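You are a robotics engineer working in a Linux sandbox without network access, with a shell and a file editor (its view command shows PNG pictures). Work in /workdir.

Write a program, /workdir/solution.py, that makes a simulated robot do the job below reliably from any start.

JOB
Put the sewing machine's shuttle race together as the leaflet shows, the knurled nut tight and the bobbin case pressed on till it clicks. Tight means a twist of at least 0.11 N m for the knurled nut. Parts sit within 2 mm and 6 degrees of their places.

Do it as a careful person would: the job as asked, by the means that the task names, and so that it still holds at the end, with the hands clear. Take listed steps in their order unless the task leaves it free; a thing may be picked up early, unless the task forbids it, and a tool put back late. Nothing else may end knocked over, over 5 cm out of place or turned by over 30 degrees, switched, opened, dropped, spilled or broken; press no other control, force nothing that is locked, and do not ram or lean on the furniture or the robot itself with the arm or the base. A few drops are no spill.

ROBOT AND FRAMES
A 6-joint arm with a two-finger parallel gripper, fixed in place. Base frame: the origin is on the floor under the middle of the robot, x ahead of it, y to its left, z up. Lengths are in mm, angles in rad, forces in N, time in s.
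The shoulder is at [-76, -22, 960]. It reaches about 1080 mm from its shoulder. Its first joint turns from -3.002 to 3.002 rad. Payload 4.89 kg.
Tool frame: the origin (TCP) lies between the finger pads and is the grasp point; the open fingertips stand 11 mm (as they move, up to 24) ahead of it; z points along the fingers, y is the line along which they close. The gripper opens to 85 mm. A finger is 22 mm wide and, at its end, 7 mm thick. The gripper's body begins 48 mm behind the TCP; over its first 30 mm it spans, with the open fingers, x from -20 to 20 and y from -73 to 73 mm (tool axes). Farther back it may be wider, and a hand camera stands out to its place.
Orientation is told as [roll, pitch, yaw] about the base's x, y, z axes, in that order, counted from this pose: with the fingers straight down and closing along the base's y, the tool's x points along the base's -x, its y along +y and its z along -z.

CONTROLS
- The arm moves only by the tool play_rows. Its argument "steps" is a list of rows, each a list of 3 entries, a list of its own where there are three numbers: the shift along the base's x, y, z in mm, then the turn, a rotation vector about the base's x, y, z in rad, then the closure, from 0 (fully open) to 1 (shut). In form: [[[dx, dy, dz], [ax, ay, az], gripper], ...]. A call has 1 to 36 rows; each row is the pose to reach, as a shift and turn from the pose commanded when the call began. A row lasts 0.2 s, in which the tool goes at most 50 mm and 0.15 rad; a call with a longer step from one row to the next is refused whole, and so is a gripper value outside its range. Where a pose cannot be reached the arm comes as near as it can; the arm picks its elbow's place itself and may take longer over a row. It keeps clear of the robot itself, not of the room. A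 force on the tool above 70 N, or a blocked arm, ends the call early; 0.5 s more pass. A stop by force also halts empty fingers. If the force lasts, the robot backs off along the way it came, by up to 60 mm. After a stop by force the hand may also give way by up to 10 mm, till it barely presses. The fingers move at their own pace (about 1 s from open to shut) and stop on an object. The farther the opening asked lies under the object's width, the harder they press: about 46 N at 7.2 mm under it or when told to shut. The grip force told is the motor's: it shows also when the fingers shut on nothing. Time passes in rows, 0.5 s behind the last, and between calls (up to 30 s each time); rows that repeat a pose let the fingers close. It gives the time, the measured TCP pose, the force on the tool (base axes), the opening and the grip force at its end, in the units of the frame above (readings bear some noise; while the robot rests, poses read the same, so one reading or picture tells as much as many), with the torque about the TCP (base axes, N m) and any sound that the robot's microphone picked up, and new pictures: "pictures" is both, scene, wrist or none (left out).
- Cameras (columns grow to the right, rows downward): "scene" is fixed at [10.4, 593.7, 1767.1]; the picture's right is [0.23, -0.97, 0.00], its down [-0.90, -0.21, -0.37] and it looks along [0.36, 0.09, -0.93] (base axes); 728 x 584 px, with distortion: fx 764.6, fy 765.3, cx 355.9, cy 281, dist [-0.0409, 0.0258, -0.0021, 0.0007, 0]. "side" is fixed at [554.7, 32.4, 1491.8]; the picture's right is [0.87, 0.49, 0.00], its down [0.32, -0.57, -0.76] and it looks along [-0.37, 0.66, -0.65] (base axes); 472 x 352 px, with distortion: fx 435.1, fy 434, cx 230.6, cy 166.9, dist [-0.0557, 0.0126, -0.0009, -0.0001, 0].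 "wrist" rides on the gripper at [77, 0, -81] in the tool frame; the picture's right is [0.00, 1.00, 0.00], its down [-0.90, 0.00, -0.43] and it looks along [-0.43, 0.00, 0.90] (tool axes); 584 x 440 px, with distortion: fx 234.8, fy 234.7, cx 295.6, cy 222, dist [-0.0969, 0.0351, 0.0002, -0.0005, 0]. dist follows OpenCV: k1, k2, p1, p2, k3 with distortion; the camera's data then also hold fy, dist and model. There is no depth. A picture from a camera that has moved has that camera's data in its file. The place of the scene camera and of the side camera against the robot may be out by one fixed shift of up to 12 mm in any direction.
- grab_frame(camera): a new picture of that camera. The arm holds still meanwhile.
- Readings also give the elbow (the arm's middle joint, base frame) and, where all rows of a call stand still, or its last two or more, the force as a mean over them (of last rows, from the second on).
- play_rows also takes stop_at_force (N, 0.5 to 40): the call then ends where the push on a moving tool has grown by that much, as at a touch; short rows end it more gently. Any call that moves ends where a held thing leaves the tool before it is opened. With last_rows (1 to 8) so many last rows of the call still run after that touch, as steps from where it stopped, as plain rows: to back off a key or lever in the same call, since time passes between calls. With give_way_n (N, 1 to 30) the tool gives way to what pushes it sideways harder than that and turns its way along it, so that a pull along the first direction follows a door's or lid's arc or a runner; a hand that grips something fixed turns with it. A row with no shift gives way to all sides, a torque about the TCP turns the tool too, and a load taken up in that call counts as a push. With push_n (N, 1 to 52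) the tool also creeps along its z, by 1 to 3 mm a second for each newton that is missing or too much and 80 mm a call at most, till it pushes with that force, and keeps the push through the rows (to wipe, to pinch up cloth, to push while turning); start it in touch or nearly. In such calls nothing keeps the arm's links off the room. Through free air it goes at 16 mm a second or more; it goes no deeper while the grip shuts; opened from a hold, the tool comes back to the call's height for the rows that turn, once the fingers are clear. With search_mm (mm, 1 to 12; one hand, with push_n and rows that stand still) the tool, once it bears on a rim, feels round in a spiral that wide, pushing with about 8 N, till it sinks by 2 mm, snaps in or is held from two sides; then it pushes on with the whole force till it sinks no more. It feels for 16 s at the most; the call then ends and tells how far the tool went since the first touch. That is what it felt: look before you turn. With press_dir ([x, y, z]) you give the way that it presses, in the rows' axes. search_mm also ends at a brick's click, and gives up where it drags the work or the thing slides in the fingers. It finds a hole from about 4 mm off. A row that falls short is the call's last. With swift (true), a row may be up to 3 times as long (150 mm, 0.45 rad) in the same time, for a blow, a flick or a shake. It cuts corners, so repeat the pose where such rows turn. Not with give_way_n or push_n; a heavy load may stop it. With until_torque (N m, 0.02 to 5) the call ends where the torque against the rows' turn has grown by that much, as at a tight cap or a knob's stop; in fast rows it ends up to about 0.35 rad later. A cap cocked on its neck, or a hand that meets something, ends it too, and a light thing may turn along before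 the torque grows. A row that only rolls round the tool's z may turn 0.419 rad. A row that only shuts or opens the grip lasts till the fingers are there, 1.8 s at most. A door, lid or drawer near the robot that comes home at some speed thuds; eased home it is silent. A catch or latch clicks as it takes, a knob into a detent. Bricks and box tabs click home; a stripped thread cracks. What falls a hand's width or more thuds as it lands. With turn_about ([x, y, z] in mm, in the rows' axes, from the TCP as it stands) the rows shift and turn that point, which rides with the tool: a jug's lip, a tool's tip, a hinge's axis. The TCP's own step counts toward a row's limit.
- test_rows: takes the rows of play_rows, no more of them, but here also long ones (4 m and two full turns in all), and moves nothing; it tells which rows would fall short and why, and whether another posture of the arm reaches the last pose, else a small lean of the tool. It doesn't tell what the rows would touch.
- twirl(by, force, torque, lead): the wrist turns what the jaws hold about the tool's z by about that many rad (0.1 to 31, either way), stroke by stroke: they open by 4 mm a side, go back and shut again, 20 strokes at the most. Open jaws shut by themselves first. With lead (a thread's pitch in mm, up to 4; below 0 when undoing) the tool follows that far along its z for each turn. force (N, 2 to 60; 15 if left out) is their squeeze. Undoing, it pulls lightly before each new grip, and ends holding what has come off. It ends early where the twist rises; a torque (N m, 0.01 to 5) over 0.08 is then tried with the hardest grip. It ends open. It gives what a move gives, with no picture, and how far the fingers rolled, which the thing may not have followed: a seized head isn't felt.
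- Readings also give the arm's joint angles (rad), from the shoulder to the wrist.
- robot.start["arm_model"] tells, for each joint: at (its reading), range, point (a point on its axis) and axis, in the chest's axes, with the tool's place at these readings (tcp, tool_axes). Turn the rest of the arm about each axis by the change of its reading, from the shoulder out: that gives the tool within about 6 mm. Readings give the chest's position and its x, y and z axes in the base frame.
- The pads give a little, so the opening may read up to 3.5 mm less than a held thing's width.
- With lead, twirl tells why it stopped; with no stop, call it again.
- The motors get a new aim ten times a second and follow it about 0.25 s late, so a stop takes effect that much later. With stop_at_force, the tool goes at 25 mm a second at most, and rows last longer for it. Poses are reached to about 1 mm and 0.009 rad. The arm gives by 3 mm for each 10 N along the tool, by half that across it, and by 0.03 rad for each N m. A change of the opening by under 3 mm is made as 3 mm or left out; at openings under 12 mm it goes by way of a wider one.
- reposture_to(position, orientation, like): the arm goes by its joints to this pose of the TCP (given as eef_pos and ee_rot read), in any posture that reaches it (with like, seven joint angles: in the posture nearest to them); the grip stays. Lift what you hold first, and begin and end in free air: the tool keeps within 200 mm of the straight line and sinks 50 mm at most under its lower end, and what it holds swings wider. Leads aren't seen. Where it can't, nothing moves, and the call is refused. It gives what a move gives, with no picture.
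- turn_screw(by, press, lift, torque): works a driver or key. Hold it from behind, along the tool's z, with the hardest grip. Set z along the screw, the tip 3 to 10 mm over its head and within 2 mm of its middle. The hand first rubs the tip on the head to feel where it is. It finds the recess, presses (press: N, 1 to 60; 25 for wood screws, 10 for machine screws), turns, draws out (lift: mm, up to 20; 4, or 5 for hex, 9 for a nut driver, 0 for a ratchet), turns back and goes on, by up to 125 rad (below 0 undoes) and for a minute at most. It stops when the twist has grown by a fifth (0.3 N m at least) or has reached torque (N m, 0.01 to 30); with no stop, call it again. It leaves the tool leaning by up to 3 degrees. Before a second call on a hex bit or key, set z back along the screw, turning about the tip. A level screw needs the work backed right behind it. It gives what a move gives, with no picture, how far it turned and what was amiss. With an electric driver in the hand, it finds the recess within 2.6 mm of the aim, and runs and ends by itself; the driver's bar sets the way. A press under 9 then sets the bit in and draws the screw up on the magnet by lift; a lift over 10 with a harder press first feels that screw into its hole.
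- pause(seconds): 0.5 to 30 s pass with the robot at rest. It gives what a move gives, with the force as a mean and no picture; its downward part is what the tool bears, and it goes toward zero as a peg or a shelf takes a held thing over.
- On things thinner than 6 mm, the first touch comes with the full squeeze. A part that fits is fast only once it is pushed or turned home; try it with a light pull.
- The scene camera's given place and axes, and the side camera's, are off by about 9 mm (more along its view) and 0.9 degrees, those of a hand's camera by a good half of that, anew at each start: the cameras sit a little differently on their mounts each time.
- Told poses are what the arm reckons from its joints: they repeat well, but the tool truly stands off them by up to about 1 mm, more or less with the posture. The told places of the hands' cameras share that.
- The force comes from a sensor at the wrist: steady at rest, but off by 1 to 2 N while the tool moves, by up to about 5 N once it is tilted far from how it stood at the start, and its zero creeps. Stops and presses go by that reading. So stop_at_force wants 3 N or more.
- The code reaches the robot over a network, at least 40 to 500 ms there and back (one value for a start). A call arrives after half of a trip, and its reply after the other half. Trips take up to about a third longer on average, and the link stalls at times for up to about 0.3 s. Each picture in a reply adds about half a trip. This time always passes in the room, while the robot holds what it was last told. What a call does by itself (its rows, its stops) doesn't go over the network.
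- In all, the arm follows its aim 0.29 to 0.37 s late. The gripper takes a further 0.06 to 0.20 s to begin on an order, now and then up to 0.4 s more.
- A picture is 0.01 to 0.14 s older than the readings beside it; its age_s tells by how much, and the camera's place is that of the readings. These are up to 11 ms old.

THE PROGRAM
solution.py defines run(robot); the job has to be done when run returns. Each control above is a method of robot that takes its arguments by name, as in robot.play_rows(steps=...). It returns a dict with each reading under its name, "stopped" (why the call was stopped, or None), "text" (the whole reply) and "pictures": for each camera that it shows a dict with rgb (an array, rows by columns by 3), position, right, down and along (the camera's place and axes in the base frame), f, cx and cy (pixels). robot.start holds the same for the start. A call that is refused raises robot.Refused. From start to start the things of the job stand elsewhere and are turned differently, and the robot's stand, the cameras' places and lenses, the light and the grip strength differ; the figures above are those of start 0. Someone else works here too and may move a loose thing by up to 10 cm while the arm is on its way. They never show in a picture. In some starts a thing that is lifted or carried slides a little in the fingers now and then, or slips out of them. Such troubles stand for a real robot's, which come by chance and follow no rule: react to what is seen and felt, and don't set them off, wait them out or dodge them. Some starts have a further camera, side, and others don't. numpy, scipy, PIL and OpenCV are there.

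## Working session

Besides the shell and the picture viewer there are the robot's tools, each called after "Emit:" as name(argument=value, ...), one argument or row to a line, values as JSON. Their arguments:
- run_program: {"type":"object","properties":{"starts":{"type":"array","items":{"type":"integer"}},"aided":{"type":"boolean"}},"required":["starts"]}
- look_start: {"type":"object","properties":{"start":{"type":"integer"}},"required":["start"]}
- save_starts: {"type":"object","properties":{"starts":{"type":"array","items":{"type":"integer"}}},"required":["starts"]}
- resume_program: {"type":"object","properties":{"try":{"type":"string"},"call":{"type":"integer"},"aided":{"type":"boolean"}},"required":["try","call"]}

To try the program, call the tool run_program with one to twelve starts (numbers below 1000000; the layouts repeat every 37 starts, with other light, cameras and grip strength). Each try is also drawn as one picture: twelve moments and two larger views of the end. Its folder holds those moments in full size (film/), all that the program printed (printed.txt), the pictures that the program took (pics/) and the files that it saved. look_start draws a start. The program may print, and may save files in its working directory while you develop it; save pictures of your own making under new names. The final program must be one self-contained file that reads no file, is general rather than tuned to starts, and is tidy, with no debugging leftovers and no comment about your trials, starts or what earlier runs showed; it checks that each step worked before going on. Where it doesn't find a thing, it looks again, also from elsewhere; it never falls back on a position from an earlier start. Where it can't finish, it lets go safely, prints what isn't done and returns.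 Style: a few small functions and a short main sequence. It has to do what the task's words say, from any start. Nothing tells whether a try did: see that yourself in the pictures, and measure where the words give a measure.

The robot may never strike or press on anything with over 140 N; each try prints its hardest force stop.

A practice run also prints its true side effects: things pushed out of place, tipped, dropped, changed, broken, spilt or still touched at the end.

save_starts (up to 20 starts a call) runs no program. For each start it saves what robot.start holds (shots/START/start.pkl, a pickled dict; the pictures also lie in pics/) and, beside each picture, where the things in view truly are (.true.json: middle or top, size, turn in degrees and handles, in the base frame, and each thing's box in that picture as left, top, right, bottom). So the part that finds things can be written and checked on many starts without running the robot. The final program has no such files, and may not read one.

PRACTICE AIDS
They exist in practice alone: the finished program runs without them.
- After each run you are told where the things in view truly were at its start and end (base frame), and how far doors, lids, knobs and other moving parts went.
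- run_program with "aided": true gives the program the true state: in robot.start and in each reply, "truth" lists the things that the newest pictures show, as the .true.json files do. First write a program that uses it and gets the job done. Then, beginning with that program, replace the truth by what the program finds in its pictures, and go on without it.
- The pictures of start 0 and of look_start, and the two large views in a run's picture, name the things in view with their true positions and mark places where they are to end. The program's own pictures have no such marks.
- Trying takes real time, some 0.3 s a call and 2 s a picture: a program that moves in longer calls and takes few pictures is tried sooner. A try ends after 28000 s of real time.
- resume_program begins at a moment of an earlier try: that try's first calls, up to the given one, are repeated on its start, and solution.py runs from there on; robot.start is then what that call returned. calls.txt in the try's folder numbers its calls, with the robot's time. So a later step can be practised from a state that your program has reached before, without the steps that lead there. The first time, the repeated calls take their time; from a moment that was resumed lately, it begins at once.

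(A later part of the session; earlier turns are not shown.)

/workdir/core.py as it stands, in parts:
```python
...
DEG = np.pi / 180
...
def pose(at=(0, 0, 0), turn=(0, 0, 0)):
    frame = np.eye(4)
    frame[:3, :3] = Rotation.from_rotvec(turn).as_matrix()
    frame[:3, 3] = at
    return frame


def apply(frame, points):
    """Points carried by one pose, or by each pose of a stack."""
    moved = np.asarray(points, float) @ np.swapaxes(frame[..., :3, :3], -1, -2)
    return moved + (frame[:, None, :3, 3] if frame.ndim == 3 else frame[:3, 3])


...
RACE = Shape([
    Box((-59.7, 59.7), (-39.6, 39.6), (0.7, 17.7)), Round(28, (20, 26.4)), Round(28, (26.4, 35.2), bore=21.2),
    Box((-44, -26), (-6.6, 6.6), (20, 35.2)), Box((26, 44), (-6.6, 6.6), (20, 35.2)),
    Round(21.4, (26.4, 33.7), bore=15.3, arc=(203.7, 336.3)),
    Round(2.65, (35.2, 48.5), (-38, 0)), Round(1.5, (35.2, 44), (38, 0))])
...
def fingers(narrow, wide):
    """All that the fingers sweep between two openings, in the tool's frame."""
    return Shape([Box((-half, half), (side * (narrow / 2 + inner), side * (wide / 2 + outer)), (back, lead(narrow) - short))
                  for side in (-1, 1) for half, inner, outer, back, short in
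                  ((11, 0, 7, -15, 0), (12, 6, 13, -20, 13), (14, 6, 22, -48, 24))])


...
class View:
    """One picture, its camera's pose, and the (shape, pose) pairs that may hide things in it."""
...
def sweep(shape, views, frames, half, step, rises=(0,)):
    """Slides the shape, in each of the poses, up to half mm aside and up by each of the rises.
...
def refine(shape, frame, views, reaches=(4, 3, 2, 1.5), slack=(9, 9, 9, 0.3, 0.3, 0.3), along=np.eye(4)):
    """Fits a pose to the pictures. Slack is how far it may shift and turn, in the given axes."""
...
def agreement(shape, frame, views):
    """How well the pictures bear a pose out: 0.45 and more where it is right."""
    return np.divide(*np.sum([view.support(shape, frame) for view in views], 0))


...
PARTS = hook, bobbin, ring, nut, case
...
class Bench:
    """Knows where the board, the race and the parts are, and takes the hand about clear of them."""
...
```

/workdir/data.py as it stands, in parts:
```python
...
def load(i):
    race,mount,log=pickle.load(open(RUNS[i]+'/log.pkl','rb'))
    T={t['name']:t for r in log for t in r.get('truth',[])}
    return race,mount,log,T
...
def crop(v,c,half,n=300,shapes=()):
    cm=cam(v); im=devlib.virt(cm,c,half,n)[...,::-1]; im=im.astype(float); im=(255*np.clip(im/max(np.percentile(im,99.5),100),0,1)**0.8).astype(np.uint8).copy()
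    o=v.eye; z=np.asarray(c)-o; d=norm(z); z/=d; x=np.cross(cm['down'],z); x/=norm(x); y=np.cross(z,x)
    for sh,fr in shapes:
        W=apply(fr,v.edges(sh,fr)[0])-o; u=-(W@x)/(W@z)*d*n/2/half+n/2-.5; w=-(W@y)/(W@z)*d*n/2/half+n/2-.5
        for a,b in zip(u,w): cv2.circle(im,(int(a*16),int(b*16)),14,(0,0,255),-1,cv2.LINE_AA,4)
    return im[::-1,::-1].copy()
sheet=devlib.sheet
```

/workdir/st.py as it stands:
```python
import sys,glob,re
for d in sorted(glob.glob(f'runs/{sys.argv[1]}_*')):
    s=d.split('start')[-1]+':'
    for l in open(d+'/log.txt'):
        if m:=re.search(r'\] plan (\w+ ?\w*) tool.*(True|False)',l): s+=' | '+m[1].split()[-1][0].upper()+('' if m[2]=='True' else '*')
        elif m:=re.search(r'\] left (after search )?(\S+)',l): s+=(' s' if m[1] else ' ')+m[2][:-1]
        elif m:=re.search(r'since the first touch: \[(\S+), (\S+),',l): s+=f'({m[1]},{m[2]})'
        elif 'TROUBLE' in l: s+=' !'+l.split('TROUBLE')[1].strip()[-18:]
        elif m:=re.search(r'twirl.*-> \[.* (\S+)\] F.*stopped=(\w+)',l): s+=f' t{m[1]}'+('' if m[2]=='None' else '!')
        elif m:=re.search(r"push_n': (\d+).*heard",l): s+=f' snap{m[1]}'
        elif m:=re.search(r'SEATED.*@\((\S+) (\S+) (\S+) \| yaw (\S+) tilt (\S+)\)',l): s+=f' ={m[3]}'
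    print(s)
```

```bash
cd /workdir; python3 st.py 010; echo; tail -n 22 runs/010_start17/log.txt | cut -c1-330; echo; tail -n 12 runs/010_start7/log.txt | cut -c1-330; echo; tail -n 14 runs/010_start2/log.txt | cut -c1-400
```

```text
1: | H -0.0 =26.1 | B -0.5 =33.9 | R -0.0 =36.1 | N !t does not come up | N 4.0 t71.6 t69.3 t68.8! =41.1 | C* | C 10.6(1.0,-0.8) s0.6 snap34 =32.7
13: | H 0.0 =26.6 | B -0.3 =34.3 | R 0.0 =36.9 | N 4.7 t71.7 t71.8! =41.5 | C 1.1 snap24 =33.2
15: | H -0.1 =26.6 | B -0.3 =33.7 | R* | R 6.7(1.0,1.0) s0.0 =36.5 | N* !a move was stopped | N* | N 4.2 t71.5 t68.5 t68.2! =41.5 | C !a move was stopped | C 10.8(1.0,-0.1) s0.6 snap34 =33.1
17: | H 0.3 =26.6 | B -0.0 =34.1 | R 0.3 !the race has moved
18: | H 0.1 =26.2 | B 0.2 =33.7 | R* | R 1.0 =36.6 | N 9.0(1.3,1.1) s3.6 t71.5 t70.4 t70.! =40.9 | C 12.2(0.0,-2.3) s1.6 snap34 =33.2
2: | H !a move was stopped | H -0.4 =26.2 | B -0.6 =34.2 | R -0.0 =36.5 | N 4.3 t71.1 t69.7 t70.1! =41.3 | C*
21: | H 7.8(0.5,0.2) s-0.0 =27.0 | B 0.3 =34.7 | R 0.3 =36.7 | N 7.9(1.4,0.1) s2.6 t72.8 t71.1 t70.6! =41.2 | C* | C 11.6(-0.4,-2.1) s1.9 snap24 =33.9
24: | H 9.9(-2.2,0.3) s3.9 -0.1 =26.3 | B -0.3 =33.9 | R 0.1 =36.4 | N 4.7 t72.1 t70.2 t70.2! =41.4 | C* | C* | C 0.7 snap24 =33.1
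28: | H 9.3(0.5,0.5) s-0.5 =26.3 | B 0.3 =33.8 | R -0.1 =36.4 | N 6.8(3.2,1.3) s1.5 t71.3 t69.6 t69.2! =40.8 | C 0.7 snap34 =32.9
31: | H !onger where it was | H -0.2 =26.3 | B -0.5 =33.7 | R 0.0 =36.2 | N 4.3 t71.5 t70.6 t70.3! =41.0 | C* | C 10.9(-0.1,1.2) s0.7 snap34 =33.1
5: | H !a move was stopped | H -0.4 =26.5 | B 0.2 =34.6 | R -0.0 =36.6 | N 5.1 t74.2 t72.4 t73.2! =41.5 | C 11.2(-0.6,-0.1) s0.9 snap34 =33.4
7: | H 0.5 =26.3 | B 0.1 =33.8 | R -0.5 !the race has moved

[79 p33 t173] left -0.08 (0.86 -0.16 0.07 | -0.1 0.3 -0.3)
[79 p33 t173] down bobbin @(0.1 -0.9 33.7 | yaw 43.4 tilt 0.3)  TRUE mid(0.7 -1.7 38.6) yaw 1 tilt 0
[88 p36 t192] race (-0.08 -0.05 0.00 | 0.0 0.0 0.2) 0.44
[88 p36 t192] inspect bobbin @(0.3 -0.8 34.1 | yaw 62.9 tilt 0.0) 0.50  TRUE mid(0.7 -1.6 38.6) yaw 1 tilt 0
[88 p36 t192] SEATED bobbin @(0.3 -0.8 34.1 | yaw 62.9 tilt 0.0) (0.31 -0.80 34.05 | 0.0 -0.0 62.9)  TRUE mid(0.7 -1.6 38.6) yaw 1 tilt 0
[94 p39 t206] inspect race ring @(79.3 100.2 -1.9 | yaw 4.0 tilt 13.3) 0.50  TRUE mid(79.3 100.9 2.6) yaw 4 tilt 14
[94 p39 t206] plan race ring tool @(77.6 129.2 23.1 | yaw -86.0 tilt 178.1) width 14.90 goal @(0.0 0.0 36.6 | yaw 0.0 tilt 0.0) True  TRUE mid(79.3 100.9 2.6) yaw 4 tilt 14
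[98 p40 t220] before pick race ring @(79.2 100.1 -1.9 | yaw 4.0 tilt 13.4) 0.49 (-0.11 -0.11 0.05 | -0.2 -0.1 -0.0)  TRUE mid(79.3 100.9 2.6) yaw 4 tilt 14
[101 p41 t224] gripped race ring (0.24 0.65 -0.13 | 0.2 -0.0 0.2) 15.20  TRUE mid(79.3 100.9 2.6) yaw 4 tilt 13
[105 p42 t229] in hand race ring @(-0.5 -0.7 58.6 | yaw -0.7 tilt 0.3) 0.51 341.14 (0.04 0.04 -0.12 | 0.0 -0.2 0.7) slid @(-0.5 -0.7 58.5 | yaw -0.8 tilt 0.5) 0.52 346.55 0.10  TRUE mid(0.0 -0.9 63.6) yaw -1 tilt 0
[105 p42 t229] race (-0.24 -0.01 0.00 | 0.0 0.0 -0.1) 0.38
[107 p43 t232] aim (-5.77 -0.32 -18.68 | 0.2 0.2 0.1)
[109 p44 t233] aim (-4.18 0.55 -16.52 | 0.2 0.2 0.1)
   <110> play_rows {'stop_at_force': 4} -> [ 0.9 23.  67.8] F[1.7, -0.1, 0.6] M[-0.01, 0.2, 0.06] w14.8 g52.0 stopped=stopped in row 17: the force on the tool changed by as much as was ask :: 
[111 p45 t237] left 0.35 (-0.19 -0.72 -0.15 | -0.3 -0.1 -0.3)
[111 p45 t237] down race ring @(0.8 0.2 36.8 | yaw 0.4 tilt 0.2)  TRUE mid(1.0 -0.2 41.6) yaw 0 tilt 0
[121 p48 t258] race (0.02 0.02 0.00 | 0.0 0.0 0.1) 0.26
[121 p48 t258] TROUBLE the race has moved
[123 p49 t263] rough 0.71 0.27 (-0.11 0.20 -0.00 | 0.0 -0.0 0.3)
[134 p54 t289] rough 0.68 0.25 (-0.42 0.29 -0.00 | -0.0 -0.0 0.2)
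[147 p59 t321] rough 0.67 0.27 (-0.13 0.14 0.00 | -0.0 0.0 0.5)
[158 p64 t347] rough 0.72 0.27 (-0.04 0.01 -0.00 | 0.0 -0.0 0.4)

[109 p42 t238] race (0.06 -0.11 0.00 | 0.0 0.0 0.0) 0.40
[111 p43 t241] aim (0.12 0.21 -18.63 | 0.4 0.1 0.1)
[113 p44 t242] aim (0.28 0.07 -17.60 | -0.1 -0.0 0.0)
   <114> play_rows {'stop_at_force': 4} -> [ 0.7 23.2 65.3] F[-0.4, -0.2, 0.5] M[0.02, -0.07, 0.01] w14.7 g49.8 stopped=stopped in row 17: the force on the tool changed by as much as was ask :: 
[115 p45 t246] left -0.57 (-0.76 -0.04 0.58 | -0.3 0.0 -0.0)
[115 p45 t246] down race ring @(-0.1 0.7 36.0 | yaw 0.0 tilt 0.3)  TRUE mid(-0.3 -0.2 41.6) yaw -0 tilt 0
[124 p48 t265] race (-0.27 0.13 0.00 | 0.0 0.0 -0.3) 0.23
[124 p48 t265] TROUBLE the race has moved
[126 p49 t270] rough 0.71 0.27 (-0.06 0.11 -0.00 | -0.0 -0.0 0.1)
[137 p54 t296] rough 0.66 0.23 (-0.33 0.13 0.00 | 0.0 -0.0 -0.2)
[150 p59 t327] rough 0.67 0.27 (-0.07 -0.03 0.00 | -0.0 -0.0 0.0)
[161 p64 t352] rough 0.70 0.28 (-0.09 0.06 0.00 | -0.0 0.0 -0.0)

[174 p65 t543] inspect knurled nut @(-0.7 2.9 32.6 | yaw -27.8 tilt 16.3) 0.00  TRUE mid(-38.7 -1.1 49.0) yaw 38 tilt 0
[192 p74 t585] inspect knurled nut @(199.4 -137.2 4.8 | yaw -13.2 tilt 12.6) 0.00  TRUE mid(-38.7 -1.1 49.0) yaw 38 tilt 0
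[200 p77 t604] inspect knurled nut @(114.0 156.5 3.1 | yaw -133.6 tilt 25.9) 0.00  TRUE mid(-38.7 -1.1 49.0) yaw 38 tilt 0
[207 p80 t620] race (0.01 -0.01 0.00 | 0.0 0.0 -0.2) 0.40
[207 p80 t620] inspect knurled nut @(-0.2 -0.5 49.1 | yaw 25.0 tilt 180.0) 0.00  TRUE mid(-38.7 -1.2 49.0) yaw 38 tilt 0
[213 p83 t634] race (0.06 0.08 0.00 | 0.0 0.0 0.3) 0.36
[213 p83 t634] inspect knurled nut @(-37.9 0.1 41.3 | yaw 36.9 tilt 0.0) 0.52  TRUE mid(-38.7 -1.0 49.0) yaw 37 tilt 0
[213 p83 t634] SEATED knurled nut @(-37.9 0.1 41.3 | yaw 36.9 tilt 0.0) (-37.91 0.05 41.31 | 0.0 0.0 36.9)  TRUE mid(-38.7 -1.0 49.0) yaw 37 tilt 0
[219 p86 t649] inspect bobbin case @(-232.4 -57.2 7.6 | yaw -81.4 tilt 180.0) 0.63  TRUE mid(-239.4 -59.4 -0.0) yaw -81 tilt 180
[219 p86 t649] plan bobbin case tool @(-230.2 -72.1 18.1 | yaw -81.4 tilt 120.0) width 24.50 goal @(121.8 -51.0 12.2 | yaw -15.2 tilt 90.0) False  TRUE mid(-239.4 -59.4 -0.0) yaw -81 tilt 180
[224 p87 t672] before pick bobbin case @(-232.2 -57.1 8.2 | yaw -81.4 tilt 179.8) 0.43 (-0.16 -0.22 -0.69 | -0.1 0.1 0.0)  TRUE mid(-239.4 -59.4 -0.0) yaw -81 tilt 180
[227 p88 t676] gripped bobbin case (-0.33 -0.28 0.79 | 0.2 -0.0 -0.2) 24.40  TRUE mid(-240.0 -57.3 -0.0) yaw -89 tilt 179
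[233 p89 t690] in hand bobbin case @(121.9 -50.8 26.7 | yaw 119.8 tilt 90.0) 0.44 60.19 (-0.42 3.13 0.27 | 9.9 0.1 5.5) slid @(122.1 -50.6 24.1 | yaw 123.0 tilt 90.5) 0.50 74.18 0.52  TRUE mid(110.1 -49.7 25.0) yaw 121 tilt 90
   <236> play_rows {'stop_at_force': 4} -> [130.7 -45.3  28. ] F[0.8, -0.5, -1.3] M[0.07, 0.18, -0.1] w23.9 g43.6 stopped=stopped in row 10: the force on the tool changed by as much as was ask :: 
```

```bash
cd /workdir && grep -h "\] race (" runs/010_*/log.txt | awk '{print $NF}' | sort -n | awk '{a[NR]=$1} END{print NR, a[1],a[2],a[3],a[4],a[5],a[6],a[7],a[8],a[9],a[10], a[int(NR/4)], a[int(NR/2)], a[NR]}'; grep -B3 -A1 "TROUBLE" runs/010_start{5,15,1,31}/log.txt | cut -c1-420
```

```text
131 0.23 0.26 0.29 0.29 0.30 0.31 0.31 0.32 0.33 0.33 0.38 0.44 0.67
runs/010_start5/log.txt-[34 p16 t99] before pick shuttle hook @(51.0 -102.2 0.4 | yaw -64.6 tilt 0.0) 0.52 (0.02 0.20 -0.02 | -0.0 -0.0 0.2)  TRUE mid(53.1 -101.4 9.2) yaw -62 tilt 0
runs/010_start5/log.txt-[37 p17 t103] gripped shuttle hook (0.77 -0.21 0.00 | -0.0 -0.3 -0.1) 5.20  TRUE mid(53.1 -101.4 10.2) yaw -63 tilt 0
runs/010_start5/log.txt-   <40> play_rows {} -> [ 30.3 -59.   74.6] F[0.0, 0.0, -0.4] M[-0.02, -0.02, -0.01] w0.0 g35.9 stopped=stopped in row 7: the held thing left the tool; the commanded pose is  :: 
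runs/010_start5/log.txt:[40 p17 t108] TROUBLE a move was stopped
runs/010_start5/log.txt-[48 p20 t128] inspect shuttle hook @(36.2 -96.3 -1.9 | yaw -41.7 tilt 20.0) 0.00  TRUE mid(35.5 -100.6 9.2) yaw -40 tilt 0
--
runs/010_start15/log.txt-[160 p59 t399] before pick knurled nut @(205.5 -34.6 -0.2 | yaw 89.3 tilt 90.3) 0.55 (0.10 0.03 0.39 | 0.1 -0.0 -0.0)  TRUE mid(213.6 -34.8 0.8) yaw 91 tilt 90
runs/010_start15/log.txt-[163 p60 t403] gripped knurled nut (0.27 0.03 0.27 | -0.2 -0.4 -0.2) 18.40  TRUE mid(213.6 -34.8 1.8) yaw 92 tilt 90
runs/010_start15/log.txt-   <165> play_rows {} -> [234.4 -35.9  59.7] F[0.4, -1.4, 1.0] M[-0.02, 0.11, 0.07] w0.0 g23.7 stopped=stopped in row 2: the held thing left the tool; the commanded pose is  :: 
runs/010_start15/log.txt:[165 p60 t407] TROUBLE a move was stopped
runs/010_start15/log.txt-[174 p63 t429] inspect knurled nut @(209.8 -25.3 0.1 | yaw 123.0 tilt 87.5) 0.43  TRUE mid(217.6 -21.8 0.8) yaw -57 tilt 90
--
runs/010_start15/log.txt-[238 p82 t739] before pick bobbin case @(124.5 -54.4 -0.3 | yaw 166.0 tilt 0.1) 0.61 (-0.19 -0.13 -0.01 | 0.0 -0.1 -0.2)  TRUE mid(123.4 -61.3 9.8) yaw 166 tilt 0
runs/010_start15/log.txt-[241 p83 t743] gripped bobbin case (-0.38 -0.24 0.13 | 0.0 -0.1 0.1) 23.70  TRUE mid(123.4 -61.3 9.8) yaw 166 tilt 0
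runs/010_start15/log.txt-   <243> play_rows {} -> [125.  -54.8  67.2] F[0.0, 0.7, -0.4] M[-0.05, -0.01, 0.0] w0.0 g16.7 stopped=stopped in row 1: the held thing left the tool; the commanded pose is  :: 
runs/010_start15/log.txt:[243 p83 t747] TROUBLE a move was stopped
runs/010_start15/log.txt-[251 p86 t766] inspect bobbin case @(133.0 -57.3 -0.2 | yaw 155.7 tilt 0.0) 0.59  TRUE mid(131.4 -63.3 9.8) yaw 156 tilt 0
--
runs/010_start1/log.txt-[153 p61 t424] before pick knurled nut @(124.3 2.9 -0.4 | yaw 97.1 tilt 0.0) 0.56 (0.08 -0.08 0.01 | -0.0 -0.0 -0.0)  TRUE mid(124.2 2.6 8.3) yaw 119 tilt 0
runs/010_start1/log.txt-[156 p62 t429] gripped knurled nut (-0.03 0.87 0.33 | 0.0 -0.1 0.1) 19.50  TRUE mid(125.2 2.6 8.3) yaw 118 tilt 0
runs/010_start1/log.txt-   <157> play_rows {'stop_at_force': 7} -> [125.3   2.7  39.6] F[0.1, -0.3, 0.8] M[0.03, 0.02, 0.0] w0.0 g22.7 stopped=stopped in row 4: the held thing left the tool; the commanded pose is  :: 
runs/010_start1/log.txt:[157 p62 t432] TROUBLE the knurled nut does not come up
runs/010_start1/log.txt-[165 p65 t453] inspect knurled nut @(125.2 2.6 -0.4 | yaw 80.1 tilt 0.0) 0.52  TRUE mid(125.2 2.6 8.3) yaw 115 tilt 0
--
runs/010_start31/log.txt-[31 p15 t98] inspect shuttle hook @(-233.7 -54.8 -8.7 | yaw 76.6 tilt 0.0) 0.75  TRUE mid(-237.2 -54.6 1.2) yaw 77 tilt 0
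runs/010_start31/log.txt-[31 p15 t98] plan shuttle hook tool @(-233.7 -54.8 25.5 | yaw -28.4 tilt 180.0) width 5.00 goal @(-0.0 -0.0 26.5 | yaw -0.0 tilt 0.0) True  TRUE mid(-237.2 -54.6 1.2) yaw 77 tilt 0
runs/010_start31/log.txt-[35 p16 t109] before pick shuttle hook @(-233.7 -54.7 -8.7 | yaw 76.6 tilt 0.0) -0.01 (0.10 0.01 0.01 | 0.0 -0.0 -0.0)  TRUE mid(-238.1 1.3 2.2) yaw 73 tilt 0
runs/010_start31/log.txt:[35 p16 t109] TROUBLE the shuttle hook is no longer where it was
runs/010_start31/log.txt-[43 p19 t126] inspect shuttle hook @(-233.6 -7.6 -6.3 | yaw 51.7 tilt 22.4) 0.16  TRUE mid(-238.1 1.3 2.2) yaw 73 tilt 0
```

```bash
cd /workdir && tail -n 6 runs/010_start2/log.txt | cut -c1-600; tail -n 8 runs/010_start2/calls.txt | cut -c1-400; grep -n "twirl" -A6 runs/010_start2/log.txt | tail -n 9 | cut -c1-300; cat runs/010_start2/printed.txt
```

```text
[219 p86 t649] inspect bobbin case @(-232.4 -57.2 7.6 | yaw -81.4 tilt 180.0) 0.63  TRUE mid(-239.4 -59.4 -0.0) yaw -81 tilt 180
[219 p86 t649] plan bobbin case tool @(-230.2 -72.1 18.1 | yaw -81.4 tilt 120.0) width 24.50 goal @(121.8 -51.0 12.2 | yaw -15.2 tilt 90.0) False  TRUE mid(-239.4 -59.4 -0.0) yaw -81 tilt 180
[224 p87 t672] before pick bobbin case @(-232.2 -57.1 8.2 | yaw -81.4 tilt 179.8) 0.43 (-0.16 -0.22 -0.69 | -0.1 0.1 0.0)  TRUE mid(-239.4 -59.4 -0.0) yaw -81 tilt 180
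[227 p88 t676] gripped bobbin case (-0.33 -0.28 0.79 | 0.2 -0.0 -0.2) 24.40  TRUE mid(-240.0 -57.3 -0.0) yaw -89 tilt 179
[233 p89 t690] in hand bobbin case @(121.9 -50.8 26.7 | yaw 119.8 tilt 90.0) 0.44 60.19 (-0.42 3.13 0.27 | 9.9 0.1 5.5) slid @(122.1 -50.6 24.1 | yaw 123.0 tilt 90.5) 0.50 74.18 0.52  TRUE mid(110.1 -49.7 25.0) yaw 121 tilt 90
   <236> play_rows {'stop_at_force': 4} -> [130.7 -45.3  28. ] F[0.8, -0.5, -1.3] M[0.07, 0.18, -0.1] w23.9 g43.6 stopped=stopped in row 10: the force on the tool changed by as much as was ask :: 
233 690.4 s grab_frame
234 693.1 s play_rows
235 694.2 s play_rows
236 697.0 s play_rows
237 698.6 s play_rows
238 700.4 s play_rows
239 702.6 s play_rows
240 704.3 s play_rows
62:   <164> twirl {'by': 31, 'torque': 0.16, 'lead': 0.8} -> [-37.9  -0.2  71.1] F[0.6, -0.1, -0.3] M[0.01, 0.08, 0.01] w29.7 g0.1 stopped=None :: mean force: [0.28, -0.22, -0.12] / fingers rolled: 18.326 / strokes: 7
63:   <165> twirl {'by': 31, 'torque': 0.16, 'lead': 0.8} -> [-38.   -0.7  69.7] F[0.3, 0.1, 0.1] M[-0.04, 0.04, 0.03] w30.4 g0.1 stopped=None :: mean force: [0.34, 0.13, -0.04] / fingers rolled: 15.708 / strokes: 6
64:   <166> twirl {'by': 31, 'torque': 0.16, 'lead': 0.8} -> [-38.   -0.7  70.1] F[0.5, 0.2, -0.2] M[-0.03, 0.08, 0.01] w29.7 g0.0 stopped=the twist at the wrist rose to the torque asked for :: mean force: [0.42, 0.18, 0.01] / fingers rolled: 4.067 / strokes: 4
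65-[174 p65 t543] race (0.07 -0.15 0.00 | 0.0 0.0 0.0) 0.37
66-[174 p65 t543] inspect knurled nut @(-0.7 2.9 32.6 | yaw -27.8 tilt 16.3) 0.00  TRUE mid(-38.7 -1.1 49.0) yaw 38 tilt 0
67-[192 p74 t585] inspect knurled nut @(199.4 -137.2 4.8 | yaw -13.2 tilt 12.6) 0.00  TRUE mid(-38.7 -1.1 49.0) yaw 38 tilt 0
68-[200 p77 t604] inspect knurled nut @(114.0 156.5 3.1 | yaw -133.6 tilt 25.9) 0.00  TRUE mid(-38.7 -1.1 49.0) yaw 38 tilt 0
69-[207 p80 t620] race (0.01 -0.01 0.00 | 0.0 0.0 -0.2) 0.40
70-[207 p80 t620] inspect knurled nut @(-0.2 -0.5 49.1 | yaw 25.0 tilt 180.0) 0.00  TRUE mid(-38.7 -1.2 49.0) yaw 38 tilt 0
Trying again: a move was stopped.
Stopped: row 1 steps farther than a row can; nothing moved. Not done: bobbin case
calls 240 pics 89 clock 704.3 cpu 106
```

```bash
cd /workdir && cat show.py; cat t19.py; grep -h "inspect" runs/010_*/log.txt | awk '{print}' | grep -c "" ; for d in runs/010_*; do echo $d $(grep -c inspect $d/log.txt); done
```

```text
from data import *
import sys
# show.py run x,y,z half pic...   (pic numbers as in log.txt)
race,mount,pics=pickle.load(open(sys.argv[1]+'/pics.pkl','rb'))
c=apply(race,eval(sys.argv[2])); half=float(sys.argv[3]); ims=[]
for k in sys.argv[4:]:
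    p=pics[int(k)-1]; v=View(p['pictures']['wrist'],mount)
    im=crop(v,c,half,400) if half else cv2.resize(v.lens['rgb'][...,::-1],(584,440))
    cv2.putText(im,k,(5,20),0,0.7,(0,255,255),2); ims.append(im)
cv2.imwrite('v/a.png',sheet(ims,min(len(ims),4 if half else 3)))
from data import *
import time,sys
# replay of the survey on recorded pictures
class A: pass
for d in sorted(glob.glob('runs/009_*'))[int(sys.argv[1])::2]:
    race,mount,pics=pickle.load(open(d+'/pics.pkl','rb')); it=iter(pics[1:6]); t0=time.time()
    a=A(); b=Bench(a); b.spot_board=lambda: race@pose((8,-9,15)); b.view=lambda *k: View(next(it)['pictures']['wrist'])
    import core; core.trace=lambda *x: print(*[np.round(v[:3,3],1) if isinstance(v,np.ndarray) and v.ndim==2 else np.round(v,2) if isinstance(v,float) else v for v in x if v is not b],end=' ')
    b.survey(); print('|',(inv(race)@b.race)[:3,3].round(2),(inv(mount)@a.mount)[:3,3].round(2),round(time.time()-t0))
158
runs/010_start1 14
runs/010_start13 15
runs/010_start15 15
runs/010_start17 5
runs/010_start18 12
runs/010_start2 14
runs/010_start21 13
runs/010_start24 17
runs/010_start28 11
runs/010_start31 20
runs/010_start5 17
runs/010_start7 5
```

```bash
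cd /workdir && cat data.py | head -20; cat > t20.py <<'E'
from data import *
import sys
rng=np.random.default_rng(0)
for d,k in (('runs/010_start17',48),('runs/010_start7',48)):
    race,mount,pics=pickle.load(open(d+'/pics.pkl','rb'))
    def mk(ks,extra):
        vs=[]
        for i in ks:
            p=pics[i-1]; v=View(p['pictures']['wrist'],mount); v.screens=[(fingers(p['width'],p['width']),p['tool'])]+[(q.shape,race@pose(q.seat)) for q in extra]; vs.append(v)
        return vs
    for ks in ((46,47,48),(50,51,52,53)):
      for extra in ((hook,bobbin),(hook,bobbin,ring),PARTS):
        vs=mk(ks,extra); print(d,ks,len(extra),[round(float(agreement(RACE,race,[v])),2) for v in vs])
    vs=mk((46,47,48),(hook,bobbin,ring)); out=[]
    for t in range(10):
        a=rng.uniform(0,6.28); r=rng.uniform(18,60); wrong=race@pose((r*np.cos(a),r*np.sin(a),0),rng.uniform(-.3,.3)*Z)
        b=Bench(None); b.race=wrong
        guesses = [wrong @ pose(turn=a * DEG * Z) for a in range(-6, 7, 2)]
        f=max((refine(RACE, g, vs, (3, 2, 1.5), (2, 2, 0, 0, 0, 0.02)) for g in (wrong, sweep(RACE, vs, guesses, 12, 1)[0][1])),key=lambda f:agreement(RACE,f,vs))
        out.append(round(float(agreement(RACE,f,vs)),2))
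    print('wrong',out)
E
OMP_NUM_THREADS=1 python3 t20.py
```

```text
import pickle,glob,numpy as np,cv2
from core import *
import devlib
NAMES={'hook':'shuttle hook','bobbin':'orange bobbin','ring':'race ring','nut':'knurled nut','case':'bobbin case'}
RUNS={int(d.split('start')[-1]):d for d in sorted(glob.glob('/workdir/runs/00[56]_*'))}
def load(i):
    race,mount,log=pickle.load(open(RUNS[i]+'/log.pkl','rb'))
    T={t['name']:t for r in log for t in r.get('truth',[])}
    return race,mount,log,T
def views(log,mount,tag): return [View(r['pictures']['wrist'],mount) for r in log if r['tag']==NAMES.get(tag,tag)]
def cam(v):
    d=dict(v.lens); d['position']=v.pose[:3,3]; d['right'],d['down'],d['along']=v.pose[:3,:3].T; return d
def crop(v,c,half,n=300,shapes=()):
    cm=cam(v); im=devlib.virt(cm,c,half,n)[...,::-1]; im=im.astype(float); im=(255*np.clip(im/max(np.percentile(im,99.5),100),0,1)**0.8).astype(np.uint8).copy()
    o=v.eye; z=np.asarray(c)-o; d=norm(z); z/=d; x=np.cross(cm['down'],z); x/=norm(x); y=np.cross(z,x)
    for sh,fr in shapes:
        W=apply(fr,v.edges(sh,fr)[0])-o; u=-(W@x)/(W@z)*d*n/2/half+n/2-.5; w=-(W@y)/(W@z)*d*n/2/half+n/2-.5
        for a,b in zip(u,w): cv2.circle(im,(int(a*16),int(b*16)),14,(0,0,255),-1,cv2.LINE_AA,4)
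    return im[::-1,::-1].copy()
sheet=devlib.sheet
runs/010_start17 (46, 47, 48) 2 [0.24, 0.25, 0.19]
runs/010_start17 (46, 47, 48) 3 [0.31, 0.31, 0.22]
runs/010_start17 (46, 47, 48) 5 [0.31, 0.31, 0.21]
runs/010_start17 (50, 51, 52, 53) 2 [0.26, 0.27, 0.2, 0.18]
runs/010_start17 (50, 51, 52, 53) 3 [0.34, 0.33, 0.27, 0.22]
runs/010_start17 (50, 51, 52, 53) 5 [0.34, 0.34, 0.27, 0.22]
wrong [0.05, 0.02, 0.06, 0.02, 0.13, 0.07, 0.04, 0.04, 0.04, 0.06]
runs/010_start7 (46, 47, 48) 2 [0.23, 0.19, 0.17]
runs/010_start7 (46, 47, 48) 3 [0.29, 0.23, 0.21]
runs/010_start7 (46, 47, 48) 5 [0.31, 0.23, 0.2]
runs/010_start7 (50, 51, 52, 53) 2 [0.24, 0.25, 0.21, 0.19]
runs/010_start7 (50, 51, 52, 53) 3 [0.3, 0.34, 0.3, 0.23]
runs/010_start7 (50, 51, 52, 53) 5 [0.32, 0.34, 0.29, 0.21]
wrong [0.05, 0.03, 0.04, 0.03, 0.06, 0.06, 0.03, 0.04, 0.07, 0.08]
```

```bash
cd /workdir && cat > t21.py <<'E'
from data import *
d='runs/010_start7'; race,mount,pics=pickle.load(open(d+'/pics.pkl','rb')); ims=[]
for sh in (0,1):
  for i in (46,47,48):
    p=pics[i-1]; v=View(p['pictures']['wrist'],mount); v.screens=[(fingers(p['width'],p['width']),p['tool'])]+[(q.shape,race@pose(q.seat)) for q in (hook,bobbin,ring)]
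    ims.append(crop(v,apply(race,(0,0,25)),75,480,[(RACE,race)] if sh else []))
cv2.imwrite('v/a.png',sheet(ims,3))
E
OMP_NUM_THREADS=1 python3 t21.py
```

```text
(no output)
```

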